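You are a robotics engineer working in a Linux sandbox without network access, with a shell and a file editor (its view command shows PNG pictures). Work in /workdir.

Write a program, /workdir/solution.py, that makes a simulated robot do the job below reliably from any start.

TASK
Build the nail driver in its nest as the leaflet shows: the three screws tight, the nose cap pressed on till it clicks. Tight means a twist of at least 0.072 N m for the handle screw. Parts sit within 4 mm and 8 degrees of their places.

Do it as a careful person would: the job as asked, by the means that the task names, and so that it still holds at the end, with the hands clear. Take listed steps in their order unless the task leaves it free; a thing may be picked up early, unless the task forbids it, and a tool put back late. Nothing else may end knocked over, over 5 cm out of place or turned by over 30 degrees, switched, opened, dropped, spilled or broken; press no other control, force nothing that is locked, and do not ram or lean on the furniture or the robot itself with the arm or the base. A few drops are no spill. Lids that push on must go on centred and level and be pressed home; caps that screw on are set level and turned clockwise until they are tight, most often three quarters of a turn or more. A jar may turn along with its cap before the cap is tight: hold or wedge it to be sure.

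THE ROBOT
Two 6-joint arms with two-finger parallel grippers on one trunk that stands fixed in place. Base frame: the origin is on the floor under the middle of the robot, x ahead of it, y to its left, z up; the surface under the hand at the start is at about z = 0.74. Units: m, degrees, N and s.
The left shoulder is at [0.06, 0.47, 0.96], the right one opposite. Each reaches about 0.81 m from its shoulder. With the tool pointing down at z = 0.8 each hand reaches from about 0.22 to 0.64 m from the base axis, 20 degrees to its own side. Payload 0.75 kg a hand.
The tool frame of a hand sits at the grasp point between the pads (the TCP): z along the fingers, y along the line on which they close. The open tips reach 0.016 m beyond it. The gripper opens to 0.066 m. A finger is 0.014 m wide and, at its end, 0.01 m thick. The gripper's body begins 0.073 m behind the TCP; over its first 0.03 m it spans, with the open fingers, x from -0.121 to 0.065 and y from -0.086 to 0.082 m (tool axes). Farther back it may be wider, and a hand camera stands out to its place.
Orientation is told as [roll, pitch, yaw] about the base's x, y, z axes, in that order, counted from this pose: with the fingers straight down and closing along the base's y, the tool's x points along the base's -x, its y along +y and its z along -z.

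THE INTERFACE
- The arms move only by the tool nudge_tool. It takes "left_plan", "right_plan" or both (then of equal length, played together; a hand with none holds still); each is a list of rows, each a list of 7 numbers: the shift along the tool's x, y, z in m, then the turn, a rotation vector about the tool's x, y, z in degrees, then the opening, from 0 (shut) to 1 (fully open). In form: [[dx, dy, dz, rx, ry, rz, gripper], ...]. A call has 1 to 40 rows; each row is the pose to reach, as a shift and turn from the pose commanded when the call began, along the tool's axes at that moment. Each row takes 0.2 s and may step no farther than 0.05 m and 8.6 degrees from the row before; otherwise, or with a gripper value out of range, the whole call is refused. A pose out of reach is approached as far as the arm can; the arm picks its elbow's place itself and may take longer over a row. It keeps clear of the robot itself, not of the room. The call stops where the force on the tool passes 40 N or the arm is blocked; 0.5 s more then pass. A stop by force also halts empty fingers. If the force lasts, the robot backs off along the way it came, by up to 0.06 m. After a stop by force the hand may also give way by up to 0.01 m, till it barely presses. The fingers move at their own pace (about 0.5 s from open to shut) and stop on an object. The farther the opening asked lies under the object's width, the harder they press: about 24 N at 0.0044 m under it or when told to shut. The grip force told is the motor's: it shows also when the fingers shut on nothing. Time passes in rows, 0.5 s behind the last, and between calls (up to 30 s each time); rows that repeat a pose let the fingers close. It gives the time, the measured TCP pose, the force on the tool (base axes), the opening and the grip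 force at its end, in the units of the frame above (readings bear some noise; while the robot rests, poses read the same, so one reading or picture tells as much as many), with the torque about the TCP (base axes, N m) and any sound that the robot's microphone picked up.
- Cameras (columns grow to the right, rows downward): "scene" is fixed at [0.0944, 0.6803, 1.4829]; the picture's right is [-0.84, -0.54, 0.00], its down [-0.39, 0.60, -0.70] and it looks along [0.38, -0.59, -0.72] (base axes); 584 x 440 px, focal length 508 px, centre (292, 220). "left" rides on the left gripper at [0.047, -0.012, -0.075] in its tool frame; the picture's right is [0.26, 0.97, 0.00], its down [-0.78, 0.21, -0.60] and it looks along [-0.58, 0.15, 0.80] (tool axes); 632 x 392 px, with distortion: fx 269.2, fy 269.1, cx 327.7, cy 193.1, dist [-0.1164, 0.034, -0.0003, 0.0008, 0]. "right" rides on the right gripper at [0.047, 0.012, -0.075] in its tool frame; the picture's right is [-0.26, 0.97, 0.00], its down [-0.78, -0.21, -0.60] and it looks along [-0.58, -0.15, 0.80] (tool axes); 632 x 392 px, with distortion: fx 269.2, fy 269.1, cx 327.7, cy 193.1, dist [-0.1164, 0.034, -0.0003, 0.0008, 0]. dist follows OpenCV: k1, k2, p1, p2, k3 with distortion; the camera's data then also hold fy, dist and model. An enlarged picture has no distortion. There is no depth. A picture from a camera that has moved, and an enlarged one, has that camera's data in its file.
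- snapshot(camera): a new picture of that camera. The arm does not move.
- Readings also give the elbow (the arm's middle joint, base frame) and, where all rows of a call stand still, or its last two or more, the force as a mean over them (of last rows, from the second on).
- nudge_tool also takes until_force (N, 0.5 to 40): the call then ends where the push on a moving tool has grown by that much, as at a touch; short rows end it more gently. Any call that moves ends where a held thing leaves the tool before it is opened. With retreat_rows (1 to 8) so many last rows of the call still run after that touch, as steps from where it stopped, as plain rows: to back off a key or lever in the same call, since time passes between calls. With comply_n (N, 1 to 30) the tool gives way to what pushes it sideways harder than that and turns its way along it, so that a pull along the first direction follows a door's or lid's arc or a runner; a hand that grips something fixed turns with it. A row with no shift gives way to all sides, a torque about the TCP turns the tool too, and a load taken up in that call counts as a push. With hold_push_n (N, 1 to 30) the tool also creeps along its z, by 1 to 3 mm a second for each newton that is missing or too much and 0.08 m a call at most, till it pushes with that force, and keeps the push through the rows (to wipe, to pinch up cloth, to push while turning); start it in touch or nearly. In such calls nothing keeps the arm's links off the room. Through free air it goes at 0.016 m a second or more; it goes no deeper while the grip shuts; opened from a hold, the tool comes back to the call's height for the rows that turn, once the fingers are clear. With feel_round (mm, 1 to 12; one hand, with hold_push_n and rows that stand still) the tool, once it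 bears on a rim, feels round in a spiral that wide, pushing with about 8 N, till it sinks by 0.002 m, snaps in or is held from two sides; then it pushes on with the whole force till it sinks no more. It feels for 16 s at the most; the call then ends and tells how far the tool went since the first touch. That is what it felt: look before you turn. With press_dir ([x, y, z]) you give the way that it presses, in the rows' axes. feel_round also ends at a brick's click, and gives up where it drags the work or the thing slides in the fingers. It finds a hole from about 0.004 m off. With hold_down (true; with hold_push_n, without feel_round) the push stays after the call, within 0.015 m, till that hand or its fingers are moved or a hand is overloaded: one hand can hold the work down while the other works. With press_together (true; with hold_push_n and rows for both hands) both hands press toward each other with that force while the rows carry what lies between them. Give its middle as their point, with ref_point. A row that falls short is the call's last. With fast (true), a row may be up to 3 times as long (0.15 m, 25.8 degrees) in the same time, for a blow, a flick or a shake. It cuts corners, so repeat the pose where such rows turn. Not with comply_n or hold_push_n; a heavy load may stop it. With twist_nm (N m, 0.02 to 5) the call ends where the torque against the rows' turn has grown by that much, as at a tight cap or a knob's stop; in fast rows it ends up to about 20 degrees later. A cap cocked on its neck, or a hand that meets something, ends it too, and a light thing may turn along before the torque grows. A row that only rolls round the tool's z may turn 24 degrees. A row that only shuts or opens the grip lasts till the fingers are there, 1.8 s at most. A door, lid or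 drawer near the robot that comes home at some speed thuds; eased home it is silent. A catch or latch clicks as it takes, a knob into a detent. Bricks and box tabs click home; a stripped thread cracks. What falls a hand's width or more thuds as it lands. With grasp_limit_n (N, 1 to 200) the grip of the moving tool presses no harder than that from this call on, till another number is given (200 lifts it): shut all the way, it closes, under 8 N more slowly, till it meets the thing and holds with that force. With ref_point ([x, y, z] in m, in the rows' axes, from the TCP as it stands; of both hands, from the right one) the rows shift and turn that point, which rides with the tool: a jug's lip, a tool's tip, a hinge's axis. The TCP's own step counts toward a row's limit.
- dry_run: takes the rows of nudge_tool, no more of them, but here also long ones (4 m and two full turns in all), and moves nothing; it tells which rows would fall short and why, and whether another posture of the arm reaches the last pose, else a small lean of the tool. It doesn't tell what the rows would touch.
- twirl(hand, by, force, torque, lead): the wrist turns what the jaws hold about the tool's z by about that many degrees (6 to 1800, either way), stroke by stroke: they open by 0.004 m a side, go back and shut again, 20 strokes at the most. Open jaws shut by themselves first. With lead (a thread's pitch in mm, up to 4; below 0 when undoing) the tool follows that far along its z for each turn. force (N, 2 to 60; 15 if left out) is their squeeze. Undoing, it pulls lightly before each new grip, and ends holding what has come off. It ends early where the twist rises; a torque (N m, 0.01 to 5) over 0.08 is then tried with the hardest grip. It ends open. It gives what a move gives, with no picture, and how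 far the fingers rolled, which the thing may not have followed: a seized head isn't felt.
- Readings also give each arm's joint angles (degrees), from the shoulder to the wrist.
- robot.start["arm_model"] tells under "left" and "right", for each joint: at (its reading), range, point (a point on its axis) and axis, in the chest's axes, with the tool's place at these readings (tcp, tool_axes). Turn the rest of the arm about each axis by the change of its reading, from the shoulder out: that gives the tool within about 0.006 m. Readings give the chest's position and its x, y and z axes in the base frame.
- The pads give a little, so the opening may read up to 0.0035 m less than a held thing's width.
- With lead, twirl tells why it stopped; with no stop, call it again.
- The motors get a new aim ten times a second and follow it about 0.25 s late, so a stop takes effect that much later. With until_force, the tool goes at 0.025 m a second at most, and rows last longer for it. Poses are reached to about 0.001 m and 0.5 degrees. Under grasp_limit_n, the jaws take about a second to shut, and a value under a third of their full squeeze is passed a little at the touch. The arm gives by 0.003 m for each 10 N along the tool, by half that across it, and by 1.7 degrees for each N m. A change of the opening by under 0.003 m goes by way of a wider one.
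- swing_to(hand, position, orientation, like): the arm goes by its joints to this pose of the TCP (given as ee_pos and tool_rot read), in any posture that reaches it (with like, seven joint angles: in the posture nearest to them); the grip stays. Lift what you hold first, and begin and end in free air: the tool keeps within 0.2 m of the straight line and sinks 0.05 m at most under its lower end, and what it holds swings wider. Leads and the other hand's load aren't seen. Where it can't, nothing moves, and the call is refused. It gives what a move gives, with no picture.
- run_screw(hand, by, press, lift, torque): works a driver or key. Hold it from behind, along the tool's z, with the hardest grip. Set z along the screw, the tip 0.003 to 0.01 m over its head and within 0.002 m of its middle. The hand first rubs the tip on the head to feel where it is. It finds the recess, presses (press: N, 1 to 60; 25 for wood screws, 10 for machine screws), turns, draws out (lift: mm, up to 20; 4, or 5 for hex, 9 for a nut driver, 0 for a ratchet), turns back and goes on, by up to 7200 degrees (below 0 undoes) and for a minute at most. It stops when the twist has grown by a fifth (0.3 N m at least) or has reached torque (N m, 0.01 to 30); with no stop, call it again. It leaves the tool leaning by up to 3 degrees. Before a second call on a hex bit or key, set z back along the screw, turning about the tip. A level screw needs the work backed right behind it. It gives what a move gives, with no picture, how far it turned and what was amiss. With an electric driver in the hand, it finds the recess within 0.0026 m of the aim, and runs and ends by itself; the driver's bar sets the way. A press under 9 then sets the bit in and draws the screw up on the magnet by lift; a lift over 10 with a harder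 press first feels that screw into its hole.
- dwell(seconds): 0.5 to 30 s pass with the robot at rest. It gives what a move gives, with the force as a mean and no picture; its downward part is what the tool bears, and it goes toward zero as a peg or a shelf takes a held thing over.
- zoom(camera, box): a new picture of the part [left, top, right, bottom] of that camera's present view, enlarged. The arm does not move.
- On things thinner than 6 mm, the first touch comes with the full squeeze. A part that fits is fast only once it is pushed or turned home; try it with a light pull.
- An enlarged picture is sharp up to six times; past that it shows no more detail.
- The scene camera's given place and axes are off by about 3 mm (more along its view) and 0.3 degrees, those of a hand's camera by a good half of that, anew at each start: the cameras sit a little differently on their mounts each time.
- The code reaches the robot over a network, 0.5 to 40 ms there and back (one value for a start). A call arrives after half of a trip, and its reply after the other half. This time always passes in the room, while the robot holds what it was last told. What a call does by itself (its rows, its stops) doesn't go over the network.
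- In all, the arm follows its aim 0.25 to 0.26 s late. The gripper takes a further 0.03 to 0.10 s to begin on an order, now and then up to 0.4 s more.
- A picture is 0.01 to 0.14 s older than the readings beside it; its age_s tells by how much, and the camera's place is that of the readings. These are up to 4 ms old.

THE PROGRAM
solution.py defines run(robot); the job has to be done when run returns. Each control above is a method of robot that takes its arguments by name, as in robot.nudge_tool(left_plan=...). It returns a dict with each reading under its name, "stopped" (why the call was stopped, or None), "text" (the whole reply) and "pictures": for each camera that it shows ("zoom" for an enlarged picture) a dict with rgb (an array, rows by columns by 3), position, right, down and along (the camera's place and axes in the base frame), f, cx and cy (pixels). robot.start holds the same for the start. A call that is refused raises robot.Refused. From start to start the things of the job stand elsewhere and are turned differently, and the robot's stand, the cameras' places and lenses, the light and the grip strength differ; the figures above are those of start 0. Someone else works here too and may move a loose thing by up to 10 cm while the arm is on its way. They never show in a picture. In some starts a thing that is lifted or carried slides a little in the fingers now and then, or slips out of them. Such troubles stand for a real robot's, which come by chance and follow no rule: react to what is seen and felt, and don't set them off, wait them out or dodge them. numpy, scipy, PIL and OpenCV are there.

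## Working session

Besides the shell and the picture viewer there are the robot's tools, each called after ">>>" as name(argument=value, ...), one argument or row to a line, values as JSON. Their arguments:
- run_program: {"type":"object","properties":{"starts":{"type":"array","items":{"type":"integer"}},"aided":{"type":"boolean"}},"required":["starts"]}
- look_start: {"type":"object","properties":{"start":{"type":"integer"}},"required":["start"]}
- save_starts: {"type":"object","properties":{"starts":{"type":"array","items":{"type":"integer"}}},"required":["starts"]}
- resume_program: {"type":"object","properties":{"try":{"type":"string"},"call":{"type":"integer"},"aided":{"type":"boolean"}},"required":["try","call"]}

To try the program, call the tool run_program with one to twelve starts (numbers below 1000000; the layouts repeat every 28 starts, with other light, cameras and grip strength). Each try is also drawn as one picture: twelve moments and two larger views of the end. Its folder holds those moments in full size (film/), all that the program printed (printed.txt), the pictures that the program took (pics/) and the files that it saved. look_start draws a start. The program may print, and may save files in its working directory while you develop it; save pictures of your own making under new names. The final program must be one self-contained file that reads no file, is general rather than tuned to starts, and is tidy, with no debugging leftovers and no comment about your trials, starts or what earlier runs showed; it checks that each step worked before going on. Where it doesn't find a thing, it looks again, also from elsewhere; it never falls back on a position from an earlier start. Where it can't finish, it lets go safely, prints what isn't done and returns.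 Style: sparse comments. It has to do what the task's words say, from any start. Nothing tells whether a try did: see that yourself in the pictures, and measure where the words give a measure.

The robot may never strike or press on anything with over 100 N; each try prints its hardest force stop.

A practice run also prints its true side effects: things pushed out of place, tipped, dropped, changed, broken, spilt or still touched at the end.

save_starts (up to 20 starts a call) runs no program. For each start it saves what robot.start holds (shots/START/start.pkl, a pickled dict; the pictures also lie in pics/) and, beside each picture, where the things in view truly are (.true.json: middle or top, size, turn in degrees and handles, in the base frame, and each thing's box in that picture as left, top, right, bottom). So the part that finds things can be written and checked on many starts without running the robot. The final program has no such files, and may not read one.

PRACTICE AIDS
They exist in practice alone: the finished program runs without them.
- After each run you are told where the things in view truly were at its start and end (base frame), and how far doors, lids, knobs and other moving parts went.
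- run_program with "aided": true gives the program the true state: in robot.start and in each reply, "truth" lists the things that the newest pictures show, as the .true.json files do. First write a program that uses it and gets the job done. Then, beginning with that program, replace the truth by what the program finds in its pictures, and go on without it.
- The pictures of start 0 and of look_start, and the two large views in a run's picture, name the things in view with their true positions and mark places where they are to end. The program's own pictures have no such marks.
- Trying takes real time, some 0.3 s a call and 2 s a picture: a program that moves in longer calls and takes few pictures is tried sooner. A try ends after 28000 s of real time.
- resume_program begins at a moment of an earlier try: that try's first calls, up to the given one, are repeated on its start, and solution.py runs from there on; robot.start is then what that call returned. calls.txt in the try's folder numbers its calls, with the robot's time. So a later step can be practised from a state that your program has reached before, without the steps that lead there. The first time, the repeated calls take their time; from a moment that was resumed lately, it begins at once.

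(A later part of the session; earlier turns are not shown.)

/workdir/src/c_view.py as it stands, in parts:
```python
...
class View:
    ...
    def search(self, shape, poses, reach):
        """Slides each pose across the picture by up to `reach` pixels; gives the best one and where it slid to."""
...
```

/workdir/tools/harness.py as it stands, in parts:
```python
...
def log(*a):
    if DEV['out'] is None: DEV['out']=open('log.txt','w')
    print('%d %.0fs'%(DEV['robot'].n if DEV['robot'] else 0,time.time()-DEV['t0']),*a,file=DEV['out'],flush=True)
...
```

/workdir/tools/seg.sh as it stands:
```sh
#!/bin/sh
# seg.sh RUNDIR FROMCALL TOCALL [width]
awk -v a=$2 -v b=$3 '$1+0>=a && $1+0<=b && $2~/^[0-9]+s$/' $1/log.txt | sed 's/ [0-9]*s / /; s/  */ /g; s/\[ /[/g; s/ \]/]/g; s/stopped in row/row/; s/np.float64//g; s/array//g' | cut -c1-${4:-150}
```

```bash
cd /workdir; cat > /tmp/p.py <<'E'
import re,glob
for d in sorted(glob.glob('/workdir/runs/043_*')):
    seq=[];last=None
    for l in open(d+'/log.txt'):
        m=re.search(r' (peck|press (\d+)) .*sz(-?\d+) .*turn (-?\d+) yaw (-?\d+)',l)
        if not m: continue
        t,y=int(m[4]),int(m[5])
        if m[1]=='peck':
            if seq: print(d[-3:],' '.join(seq))
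            seq=[]
        else: seq.append('%s:%d/%d'%(m[2],last[0]-t,(last[1]-y+10)%360-10))
        last=t,y
    if seq: print(d[-3:],' '.join(seq))
E
python3 /tmp/p.py; grep " press " runs/043_start251/log.txt | sed -n 1,7p | sed 's/  */ /g; s/ax\[[^]]*\]//' | cut -c1-330; tools/seg.sh runs/043_start245 425 468 140 | grep -v "stopover\|align"
```

```text
226 7:608/235 7:675/312 7:779/59 7:459/183 9:64/60 10:271/5 11:456/0
226 7:368/-6 7:407/44 7:576/215 7:798/75 9:434/106 10:404/12 11:400/3
226 7:471/103 7:758/37 7:793/72 7:420/181 9:398/4 10:359/0 11:274/3
229 7:822/98 7:339/331 7:803/83 7:604/291 9:449/3 10:214/7 11:488/12
229 7:614/246 7:409/47 7:741/20 7:501/105 9:339/6 10:413/8 11:492/0
229 7:726/1 7:371/349 7:345/347 7:652/291 9:633/176 10:359/4 11:627/0
238 7:445/88 7:417/61 7:672/312 7:762/336 9:307/10 10:363/3 11:236/8
238 7:487/133 7:248/246 7:662/302 7:343/342 9:706/122 10:332/9 11:521/0
238 7:669/306 7:823/96 7:706/320 7:50/47 9:380/19 10:282/11 11:496/3
239 7:737/3 7:131/120 7:736/-10 7:342/337 9:430/343 10:320/9 11:578/4
239 7:756/27 7:445/75 7:592/211 7:363/-2 9:530/124 10:262/6 11:508/0
239 7:679/317 7:814/94 7:776/17 7:327/3 9:392/1 10:370/0 11:498/0
241 7:607/242 7:557/187 7:495/135 7:582/179 9:452/58 10:323/0 11:364/0
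241 7:821/98 7:537/163 7:663/297 7:369/236 9:415/4 10:226/6 11:466/17
241 7:561/201 7:77/67 7:605/232 7:615/246 9:639/49 10:397/7 11:556/0
242 7:666/297 7:624/257 7:560/195 7:515/43 9:364/3 10:363/3 11:605/0
242 7:841/118 7:876/152 7:666/160 7:328/3 9:334/1 10:235/6 11:361/1
242 7:778/47 7:489/120 7:512/131 7:404/44 9:451/93 10:339/3 11:430/3
245 7:938/202 7:105/91 7:695/333 7:289/289 9:651/249 10:287/-1 11:249/3
245 7:763/48 7:138/141 7:612/250 7:108/112 9:828/234 10:489/3 11:554/1
245 7:666/302 7:607/247 7:846/126 7:241/118 9:369/4 10:237/0 11:514/8
246 7:526/145 7:235/229 7:441/76 7:769/48 9:507/293 10:321/10 11:305/6
246 7:588/212 7:432/67 7:661/285 7:51/50 9:625/184 10:348/4 11:499/6
246 7:773/44 7:158/156 7:733/13 9:284/282 10:678/308 11:266/10
247 7:661/287 7:191/180 7:91/81 7:387/11 9:259/257 10:891/349 11:257/6
247 7:551/182 7:392/32 7:567/206 7:607/247 9:501/140 10:224/0 11:410/4
247 7:771/36 7:249/234 7:503/142 7:840/26 9:276/4 10:377/22 11:355/7
251 7:494/123 7:550/189 7:799/78 7:564/42 9:340/7 10:323/-1 11:576/11
251 7:635/270 7:495/131 7:809/82 7:284/247 9:385/72 10:431/3 11:253/6
251 7:631/269 7:899/178 7:757/346 7:228/0 9:69/67 10:359/1 11:458/3
559 1524s press 7 [-0.64 0.09] [-0.01 -0.5 1.99] B[0. 0.] z5 sz4  turn -494 yaw 43 ([], [4.7, 2.2, -6.0]) [-0.06, -0.13, -0.38]
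561 1542s press 7 [ 0.18 -0.13] [-0.03 -0.41 2.54] B[0. 0.] z3 sz2  turn -1044 yaw -146 ([], [-5.8, -1.2, -6.3]) [0.22, -0.16, -0.06]
563 1558s press 7 [-0.93 0.56] [-0.25 -0.25 4.9 ] B[0. 0.] z2 sz0  turn -1843 yaw 136 ([], [-0.9, 1.2, -5.7]) [-0.01, -0.11, -0.32]
565 1571s press 7 [-0.67 0.18] [-0.65 -0.46 4.16] B[0. 0.] z2 sz-0  turn -2407 yaw 94 ([], [4.0, -0.2, -1.2]) [-0.19, 0.14, 0.2]
567 1580s press 9 [-0.57 -0.41] [-0.54 -1.89 4.81] B[0. 0.] z2 sz-0  turn -2747 yaw 87 ([], [4.8, 2.0, -6.7]) [-0.1, -0.17, -0.24]
569 1589s press 10 [ 0.36 -0.51] [-0.81 -0.7 5.3 ] B[0. 0.] z2 sz-0  turn -3070 yaw 88 ([], [9.2, 1.9, -3.7]) [-0.24, -0.01, 0.16]
571 1602s press 11 [-0.97 0.1 ] [-0.62 -1.26 5.55] B[0. 0.] z2 sz-0  turn -3646 yaw 77 ([], [8.8, 1.8, -6.1]) [0.41, -0.09, 0.13]
430 inspect button spring [482. -4. 749.6] 3 0.09 (([497.61, 12.61, 749.6]), ([0., 0., 1.]))
436 inspect button spring [382. -60. 744.5] 3 0.57 (([379.31, -59.85, 744.5]), ([0., 0., 1.]))
442 inspect button spring [379.31 -59.85 744.5] 3 0.62 (([380.3 , -60.03, 744.5]), ([0., 0., 1.]))
442 PLAN button spring ('left', 1.04, 6, 2.0, ([0.25, 0.17, -0.95]), ([0.26, 0. , -0.97]))
446 sight button spring 0.65 [0.4 -0.44 0.09 0. 0.01 -0.29]
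453 pick miss [-1.37 1.26 -0.97] width 7.7
455 lifted [0.67] [1.12 0.06 -0.32 -0.13 -1.04 0.41]
457 over None [0.71] [0.4 0.07 0.55 -0.08 0.16 0.14]
464 LOST button spring Lost [([0.421, 0.142, 0.771], 90, 0.0)]
467 check button spring 0 [0.6] [0.6 0.6 0.54 0.58 0.5 0.49 0.54 0.49 0.44 0.44 0.47] [-0.16 0.64 0.05] T[1, 0, -1] t90 y180.0
467 TRUTH button spring True [-0.16 0. 0.] T[1, 0, -1] t90 y180.0
467 CHECKPOINT button cpu 236 {'swing_to': 1, 'nudge_tool': 702, 'zoom': 171}
467 ASIDE button 0 ('right', ([361.17, -9.12, 1.]))
```

```bash
cd /workdir; S="tools/seg.sh"; echo 239; $S runs/043_start239 403 422 130 | grep -v "stopover\|align" | head -9; $S runs/043_start239 640 842 150 | grep -v "stopover\|align\| press \|FINAL\| aim \|peck\|rise" | sed 's/ax\[[^]]*\]//' | head -48
```

```text
239
403 TRUTH button True [-0.3 -0. 0.] T[0, 1, 0] t6 y-90.0
403 CHECKPOINT drilled_half cpu 189 {'swing_to': 1, 'nudge_tool': 578, 'zoom': 171}
403 PLAN drilled half ('left', 0.0, 6, 0.0, ([0., 0., -1.]), ([0., 0., -1.]))
405 sight drilled half 0.78 [-0.03 0.23 -0.57 -0.06 0.03 0.14]
412 pick miss [-3.99 0.49 -9.74] width 0.2
414 LOST drilled half Lost [([0.602, 0.312, 0.749], 0, 1.0)]
414 FIND drilled half [610.35 303.75 748.5]
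705 tip [-0.95 0.11 1.03] [0.93 0.71] [1.01 0.05 -0.8 -0.13 -0.48 0.07]
749 tip [-0.62 0.31 1.09] [0.9 0.82] [0.36 0.04 -0.37 -0.05 -0.63 0.12]
758 put back [-0.83 -3.03 -4.62] [0.94] [0.27 -0.1 -0.04 0.19 0.2 -0.07] B[67. -354.] z30 sz-0  turn -11054 yaw 28
763 put back [-1.43 -2.68 -4.41] [0.94] [0.27 -0.1 -0.04 0.19 0.2 -0.07] B[67. -354.] z30 sz-0  turn -11740 yaw 28
767 put back [-2.21 -0.98 0.88] [0.94] [0.27 -0.1 -0.04 0.19 0.2 -0.07] B[69. -358.] z24 sz-0  turn -12229 yaw 28
771 put back [-1.06 -3.3 -4.61] [0.94] [0.27 -0.1 -0.04 0.19 0.2 -0.07] B[69. -352.] z30 sz-0  turn -12728 yaw 28
775 put back [-2.25 -3.85 -4.69] [0.94] [0.27 -0.1 -0.04 0.19 0.2 -0.07] B[66. -354.] z30 sz-0  turn -13632 yaw 28
778 put back [0.02 -0.44 8.48] [0.94] [0.27 -0.1 -0.04 0.19 0.2 -0.07] B[69. -358.] z17 sz-0  turn -13888 yaw 28
780 put back [-0.65 -0.9 -1.46] B-
782 CHECKPOINT cap cpu 272 {'swing_to': 3, 'nudge_tool': 1244, 'zoom': 381}
782 PLAN cap ('right', 0.06, 6, 0.0, ([0.09, 0.09, -0.99]), ([0.09, 0. , -1.]))
785 sight cap 0.78 [0.31 -1.04 -1.43 0.02 0.12 -0.]
794 pick miss [-0.09 -0.29 -0.49] width 21.2
796 lifted [0.76] [-0.09 -0.07 1.66 -0.06 -0.33 0.34]
800 over left [0.87 0.72] [0.09 0.03 -0.46 -0.02 -0.76 -0.6]
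813 step 3 [0.05 1.09 -0.81] high -0.2 0.1 [0.76 0.66] [0.09 -0.05 0.38 -0. -0.63 0.22] T[15, -2, 1] t91 y167.0
813 arrived True 0.0
814 snap 4 None (['stops so far: 1, the hardest at 40 N'], [10.5, 10.4, -2.4]) [9.82 -2.36 0.2]
815 snap 8 None (['stops so far: 1, the hardest at 40 N'], [11.1, 9.6, -3.0]) [4.23 -1.35 -0.68]
816 STOP None 0.533 (['stops so far: 1, the hardest at 40 N'], [-10.1, -15.0, 4.2])
816 snap 12 None (['stops so far: 1, the hardest at 40 N'], [-10.1, -15.0, 4.2]) [2.17 -1.66 -1.74]
817 STOP None 0.533 (['stops so far: 1, the hardest at 40 N'], [-9.5, -14.0, 3.2])
817 snap 15 None (['stops so far: 1, the hardest at 40 N'], [-9.5, -14.0, 3.2]) [1.76 -1.2 -1.25]
818 STOP None 0.533 (['stops so far: 1, the hardest at 40 N'], [-9.7, -13.8, 3.3])
818 snap 18 None (['stops so far: 1, the hardest at 40 N'], [-9.7, -13.8, 3.3]) [2.46 -0.54 -1.25]
819 STOP None 0.533 (['stops so far: 1, the hardest at 40 N'], [-8.8, -14.4, 4.1])
819 snap 21 None (['stops so far: 1, the hardest at 40 N'], [-8.8, -14.4, 4.1]) [2.21 -0.74 -1.21]
820 STOP None 0.533 (['stops so far: 1, the hardest at 40 N'], [-7.9, -13.9, 2.8])
820 snap 24 None (['stops so far: 1, the hardest at 40 N'], [-7.9, -13.9, 2.8]) [2.21 -0.74 -1.21]
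821 STOP None 0.533 (['stops so far: 1, the hardest at 40 N'], [-7.9, -12.3, 3.5])
821 snap 27 None (['stops so far: 1, the hardest at 40 N'], [-7.9, -12.3, 3.5]) [2.21 -0.74 -1.21]
824 STOP None 0.534 (['stops so far: 1, the hardest at 40 N'], [-5.6, -6.6, 2.3])
827 check cap 1 [0.78 0.86] [0.36 0.82 0.69 0.36 0.31 0.29 0.35 0.3 0.29 0.41 0.27 0.41] [2.72 -2.65 -1.4] T[2, -3, -1] t92 y171.0
828 TRUTH cap True [2.72 0. 0.] T[2, -3, -1] t92 y171.0
828 SLIDE cap ('right', 0.0, 6, 0, 0)
831 sight cap 0.67 [-0. -2.92 -0.94 0. 0.08 -0.18]
834 pick miss [0.74 0.43 0.15] width 21.0
835 snap 4 None (['stops so far: 1, the hardest at 40 N'], [9.3, 7.1, 0.2]) [1.45 0.14 -0.02]
836 snap 8 None (['heard: snap', 'stops so far: 1, the hardest at 40 N'], [-9.9, -12.8, 0.6]) [0.81 0.33 0.48]
841 check cap 0 [0.71] [0.71 0.71 0.45 0.44 0.66 0.43 0.4 0.41 0.44 0.36 0.34 0.33] [2.26 0.02 -1.19] T[1, 1, -1] t91 y176.0
841 TRUTH cap True [2.26 0. 0.] T[1, 1, -1] t91 y176.0
842 UNDONE []
842 CHECKPOINT end cpu 281 {'swing_to': 4, 'nudge_tool': 1340, 'zoom': 397}
```

```bash
cd /workdir; S="tools/seg.sh"; echo 229; grep -B2 -A3 "STOP" runs/043_start229/log.txt | sed 's/  */ /g' | cut -c1-150; echo 247; $S runs/043_start247 429 445 130 | head; echo 245;  $S runs/043_start245 686 765 130 | grep -v "stopover\|align"; grep -B2 -A3 "STOP" runs/043_start245/log.txt | sed 's/  */ /g' | cut -c1-150;  grep "put back" runs/043_start245/log.txt | sed 's/  */ /g' | cut -c1-130
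```

```text
229
432 1257s over right [0.84 0.7 ] [ 0.02 -0.36 0.2 0.37 0.17 -0.13]
436 1264s align [0.99 0.59 1.69] [0.84 0.74] [-0.15 0.02 0.11 -0.24 -0.08 0.07]
438 1268s STOP stopped in row 4 (left hand): the force on the tool passed its limit at 40 N (the readings are from after the stop); the commanded pose
440 1271s STOP stopped in row 5 (left hand): the force on the tool passed its limit at 40 N (the readings are from after the stop); the commanded pose
445 1280s align [-0.6 -0.36 -2.37] [0.83 0.7 ] [ 0.05 -0.01 0.01 0.07 0.01 -0.01]
452 1293s align [ 0.28 -0.89 -0.32] [0.83 0.7 ] [ 0.02 0.01 -0.04 0.02 -0.01 -0. ]
459 1307s align [0.4 1.06 2.11] [0.84 0.73] [-0.08 0.01 0.08 -0.06 -0.02 0.02]
247
429 TRUTH button True [-0.07 0. 0.] T[-1, 0, 0] t5 y-89.0
429 CHECKPOINT drilled_half cpu 189 {'swing_to': 1, 'nudge_tool': 598, 'zoom': 176}
429 PLAN drilled half ('left', 1.5, 6, 0.0, ([0., 0., -1.]), ([0., 0., -1.]))
431 sight drilled half 0.00 [2.47 5.73 -0.02 -0. 0.01 -4.15]
431 LOST drilled half Lost [([0.539, 0.094, 0.749], 0, -104.0)]
431 FIND drilled half [531.97 161.89 748.5]
442 pose_of 0.97
442 PLAN drilled half ('left', 1.54, 6, 0.0, ([0.09, 0. , -1.]), ([0.09, 0. , -1.]))
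445 sight drilled half 0.80 [0.53 0.11 -0.06 0.07 -0.17 -0.08]
245
686 TRUTH screw True [0. -0. 4.43] T[0, 0, 4] t0 y114.0
686 CHECKPOINT screw2 cpu 317 {'swing_to': 1, 'nudge_tool': 1060, 'zoom': 272}
686 ASIDE screw 0 ('right', ([237.23, -91.79, -2.46]))
690 sight screw 0.89 [0.23 0.05 -0.44 2.4 0.01 -0.2]
700 pick miss [-1.66 -0.83 -3.17] width 0.0
702 LOST screw Lost [([0.517, -0.023, 0.743], 84, 88.0), ([0.456, 0.155, 0.774], 0, 24.0), ([0.434, 0.032, 0.774], 0, 114.0)]
702 FIND screw [521.16 -22.64 743.54]
708 inspect screw [521.16 -22.64 755.] 4 0.67 (([512.11, 0.63, 743.54]), ([-1. , 0. , 0.1]))
708 ASIDE screw 0 ('left', ([-48.89, -59.22, -2.46]))
711 sight screw 0.85 [0.31 0.06 4.15 0.36 -0.03 -0.03]
721 pick miss [-3.95 1.67 -2.34] width 0.1
723 LOST screw Lost [([0.51, 0.002, 0.743], 84, 122.0), ([0.456, 0.155, 0.774], 0, 24.0), ([0.434, 0.032, 0.774], 0, 114.0)]
723 FIND screw [512.11 0.63 743.54]
729 inspect screw [512.11 0.63 755.] 6 0.59 (([529.74, -19.58, 743.54]), ([-1. , 0. , 0.1]))
737 inspect screw [529.74 -19.58 743.54] 4 0.71 (([528.84, -20.15, 743.54]), ([-1. , 0. , 0.1]))
737 ASIDE screw 0 ('right', ([140.68, -86.68, 3.54]))
741 sight screw 0.93 [0.08 -0.77 -0.04 0.31 -0. -0.03]
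753 pick miss [-1.67 -1.52 -1.49] width 7.8
759 set down [-0.79 -0.06 -0.25]
761 TRUTH [([0.524, -0.021, 0.743], 84, 85.0), ([0.456, 0.155, 0.774], 0, 24.0), ([0.434, 0.032, 0.774], 0, 114.0)]
761 FIND screw [380.22 25.65 749.54]
820 2222s pick miss [ 0.51 0.43 -1.58] width 41.9
822 2226s lifted [0.85] [-0.68 0.18 -1.18 -1.6 -0.8 -0.63]
825 2240s STOP stopped in row 15 (right hand): the force on the tool passed its limit at 40 N (the readings are from after the stop); the commanded po
826 2241s BLOCKED right [ 0.7 -2.16 -97.1 ] 0.563
841 2265s align [-1.65 -0.46 1.92] [0.85 0.88] [-0.05 -0.02 0.02 0.14 -0.07 -0.01]
849 2276s align [ 0.39 -0.27 -0.06] [0.86 0.89] [ 0.01 -0.03 0.03 0.12 -0.03 -0.08]
976 2647s put back [-5.84 -3.16 -3.77] [0.85] [ 0.13 0.01 -0.14 -0.06 0.11 0.07] B[ 28. -316.] z30 sz-0 ax[-0.02, -0.02] turn -103
983 2654s put back [-6.46 -3.58 -3.68] [0.85] [ 0.13 0.01 -0.14 -0.06 0.11 0.07] B[ 28. -315.] z30 sz-0 ax[-0.02, -0.01] turn -105
988 2660s put back [-6.99 -3.62 -4.45] [0.85] [ 0.13 0.01 -0.14 -0.06 0.11 0.07] B[ 29. -318.] z30 sz-0 ax[-0.02, -0.02] turn -108
991 2664s put back [-7.14 -3.1 -3.85] [0.85] [ 0.13 0.01 -0.14 -0.06 0.11 0.07] B[ 31. -314.] z30 sz-0 ax[-0.02, -0.01] turn -1113
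998 2671s put back [-9.26 -3.45 -3.59] [0.85] [ 0.13 0.01 -0.14 -0.06 0.11 0.07] B[ 29. -316.] z30 sz-0 ax[-0.02, -0.01] turn -114
1003 2677s put back [-7.19 -3.66 -3.73] [0.85] [ 0.13 0.01 -0.14 -0.06 0.11 0.07] B[ 32. -317.] z30 sz-0 ax[-0.02, -0.02] turn -11
1007 2682s put back [-7. -4.22 -3.73] [0.85] [ 0.13 0.01 -0.14 -0.06 0.11 0.07] B[ 29. -312.] z30 sz-0 ax[-0.02, -0.02] turn -1210
1014 2690s put back [-3.92 -1.29 4.1 ] [0.85] [ 0.13 0.01 -0.14 -0.06 0.11 0.07] B[ 24. -322.] z22 sz-0 ax[0.0, 0.01] turn -12243 
1016 2694s put back [-4.79 -3.1 -1.06] B-
```

```bash
cd /workdir; ls; wc -l src/*.py; cat tools/harness.py; cat tools/main_dev.py
```

```text
__pycache__
pics
runs
shots
solution.py
src
start0
tools
    90 src/a_geom.py
   165 src/b_shape.py
   159 src/c_view.py
   259 src/d_arm.py
   172 src/e_parts.py
   306 src/f_bench.py
   204 src/g_survey.py
   154 src/h_search.py
    64 src/i_plan.py
   266 src/j_hands.py
    82 src/k_driver.py
    25 src/kin0.py
   308 src/m_job.py
  2254 total

# ---- development harness
import pickle, os, time, traceback
np.set_printoptions(precision=2,suppress=True,linewidth=200)
U6=np.r_[[MM]*3,[DEG]*3]
class Abort(Exception): pass
class Counted:
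    def __init__(s,r): s.r,s.n,s.start,s.truth,s.t=r,0,r.start,[],0;s.Refused=r.Refused;s.wait={};s.stops=0;s.start={**pickle.load(open('/workdir/shots/0/start.pkl','rb')),**r.start}
    def __getattr__(s,name):
        f=getattr(s.r,name)
        def g(**k):
            t=time.time();out=f(**k);s.n+=1;s.wait[name]=s.wait.get(name,0)+time.time()-t;s.stops+='force' in str(out.get('stopped'));s.t=out.get('time',s.t);s.last=out
            if out.get('truth') and out.get('pictures'): s.truth=out['truth']
            if s.stops==DEV.get('most',8) or s.n==1250: s.stops+=1;raise Abort()
            return out
        return g
DEV=dict(robot=None,view=None,im=None,k=0,t0=time.time(),out=None)
def log(*a):
    if DEV['out'] is None: DEV['out']=open('log.txt','w')
    print('%d %.0fs'%(DEV['robot'].n if DEV['robot'] else 0,time.time()-DEV['t0']),*a,file=DEV['out'],flush=True)
def show(view,thing,pose,share):
    if not hasattr(view,'dev'):
        view.dev=D={};D['k']=0;DEV['i']=DEV.get('i',0)+1;D['name']='v%04d_%03d'%(DEV['robot'].n,DEV['i'])
        D['im']=np.clip(view.rgb*float(min(2.2,110/np.median(view.rgb[...,0]))),0,255).astype(np.uint8)
        D['rec']=dict(rgb=cv2.imencode('.png',view.rgb,[cv2.IMWRITE_PNG_COMPRESSION,1])[1],f=view.f,centre=view.centre,pose=view.pose,fits=[],
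            blockers=[(next((t.name for t in DEV['B'].things if t.shape is s),99. if s is PALM else float(abs(s.solids[0].corners[:,1]).min()*2000-.2)),view.pose@inv(b)) for s,b,_,_ in view.blockers])
    D=view.dev;im=D['im'];col=[(0,255,0),(0,255,255),(255,255,0),(255,0,255)][D['k']%4];D['k']+=1
    for p in view.edges(thing.shape,inv(view.pose)@pose,4)[1]: im[int(round(p[1])),int(round(p[0]))]=col
    cv2.putText(im,'%s %.2f'%(thing.name,share),(3,14+14*D['k']),0,.45,col,1)
    cv2.imwrite(D['name']+'.jpg',im[...,::-1],[cv2.IMWRITE_JPEG_QUALITY,92]);D['rec']['fits'].append((thing.name,pose,share));pickle.dump(D['rec'],open(D['name']+'.pkl','wb'))
def checkpoint(B,name):
    st=dict(things=[{k:v for k,v in t.__dict__.items() if k in('pose','fitted','cradled','state','home','tight')} for t in B.things],
      arms=[{k:(B.things.index(v) if k=='held' and v else v) for k,v in a.__dict__.items() if k!='robot'} for a in B.arms],
      B={k:v for k,v in B.__dict__.items() if k in('floor','edge','random','memo')},active=B.active and B.active.name,n=B.robot.n)
    pickle.dump(st,open('state_%s.pkl'%name,'wb'));log('CHECKPOINT',name,'cpu %.0f'%time.process_time(),{k:int(v) for k,v in B.robot.wait.items()})
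def restore(B,f):
    st=pickle.load(open(f,'rb'))
    for t,d in zip(B.things,st['things']): t.__dict__.update(d)
    for a,d in zip(B.arms,st['arms']):
        a.__dict__.update(d)
        if d['held'] is not None: a.held=B.things[d['held']]
    B.__dict__.update(st['B']);B.active=st['active'] and getattr(B,st['active']);B.robot.n=st['n']
    if B.parts[7].fitted: B.close_up()
def begin(robot,cls):
    DEV['robot']=robot=Counted(robot);DEV['t0']=time.time();DEV['B']=B=cls(robot);return B
def tr(part):
    name={'pegged half':'pegged','drilled half':'drilled','ram':'brass','button':'release','screw':'handle screw','driver':'electric','tube':'nail tube'}.get(part.name,part.name)
    return [(t['centre'],t.get('tilt'),t.get('yaw')) for t in DEV['robot'].truth if name in t['name'] and 'centre' in t]
TN={'pegged half':'pegged','drilled half':'drilled','ram':'brass','button':'release','screw':'handle screw','driver':'electric','tube':'nail tube'}
def halfframe():
    B=DEV['B']
    for t in DEV['robot'].truth:
        if 'pegged' in t['name'] and B.parts[0].fitted: DEV['H']=flat(*t['centre'],t['yaw']*DEG)@shift(-74.85,42.4,-11)
    return DEV.get('H',B.nest.pose)
def off(part):
    H=halfframe();L=[t for t in DEV['robot'].truth if TN.get(part.name,part.name) in t['name'] and 'tilt' in t]
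    if not L: return 'T-'
    want=apply(part.home,part.shape.middle if part.name!='pegged half' else np.array([74.85,-42.4,11])*MM)
    t=min(L,key=lambda t:norm(apply(inv(H),t['centre'])-want))
    return 'T%s t%s y%s'%(((apply(inv(H),t['centre'])-want)/MM).round(0).astype(int).tolist(),t['tilt'],t['yaw'])
def bit():
    B=DEV['B']
    if not B.robot.start.get('truth') and not DEV['robot'].truth: return ''
    DEV['robot'].zoom(camera='right',box=[0,0,632,392]);T=DEV['robot'].truth
    sh=[t for t in T if 'shaft' in t['name']];S=[t for t in T if t['name']=='handle screw']
    if not sh: return 'B-'
    sh=sh[0];p=np.array(sh['pivot'])
    if not S: return 'B%s'%(p/MM)
    s=min(S,key=lambda t:norm(t['centre']-p))
    return 'B%s z%.0f sz%.0f ax%s turn %.0f yaw %.0f'%(((p-s['centre'])[:2]/MM).round(0),p[2]/MM-780,s['centre'][2]/MM-769.5,sh['axis'][:2],sh['now'],s['yaw'])
def said(r): return [l for l in r['text'].split('\n') if not l.startswith(('left','right','chest','time'))],r['right_ft_force']
def final():
    B=DEV['B']
    for p in B.parts[:12]:
        log('FINAL',p.name,off(p))
def run(robot):
    cv2.setNumThreads(1)
    B=begin(robot,Builder)
    import re
    k=int(re.search(r'start(\d+)',os.getcwd())[1])
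    DEV['short']=k in SHORT
    DEV['inner']=k in INNER
    try: B.build()
    except Abort: log('ABORT');return
    except Exception: log(traceback.format_exc())
    try: B.leave()
    except Exception: log(traceback.format_exc())
    log('UNDONE',B.undone());print('UNDONE',B.undone()[:2]);checkpoint(B,'end')
    try: final()
    except Exception: log(traceback.format_exc())
SHORT=()
INNER=()
```

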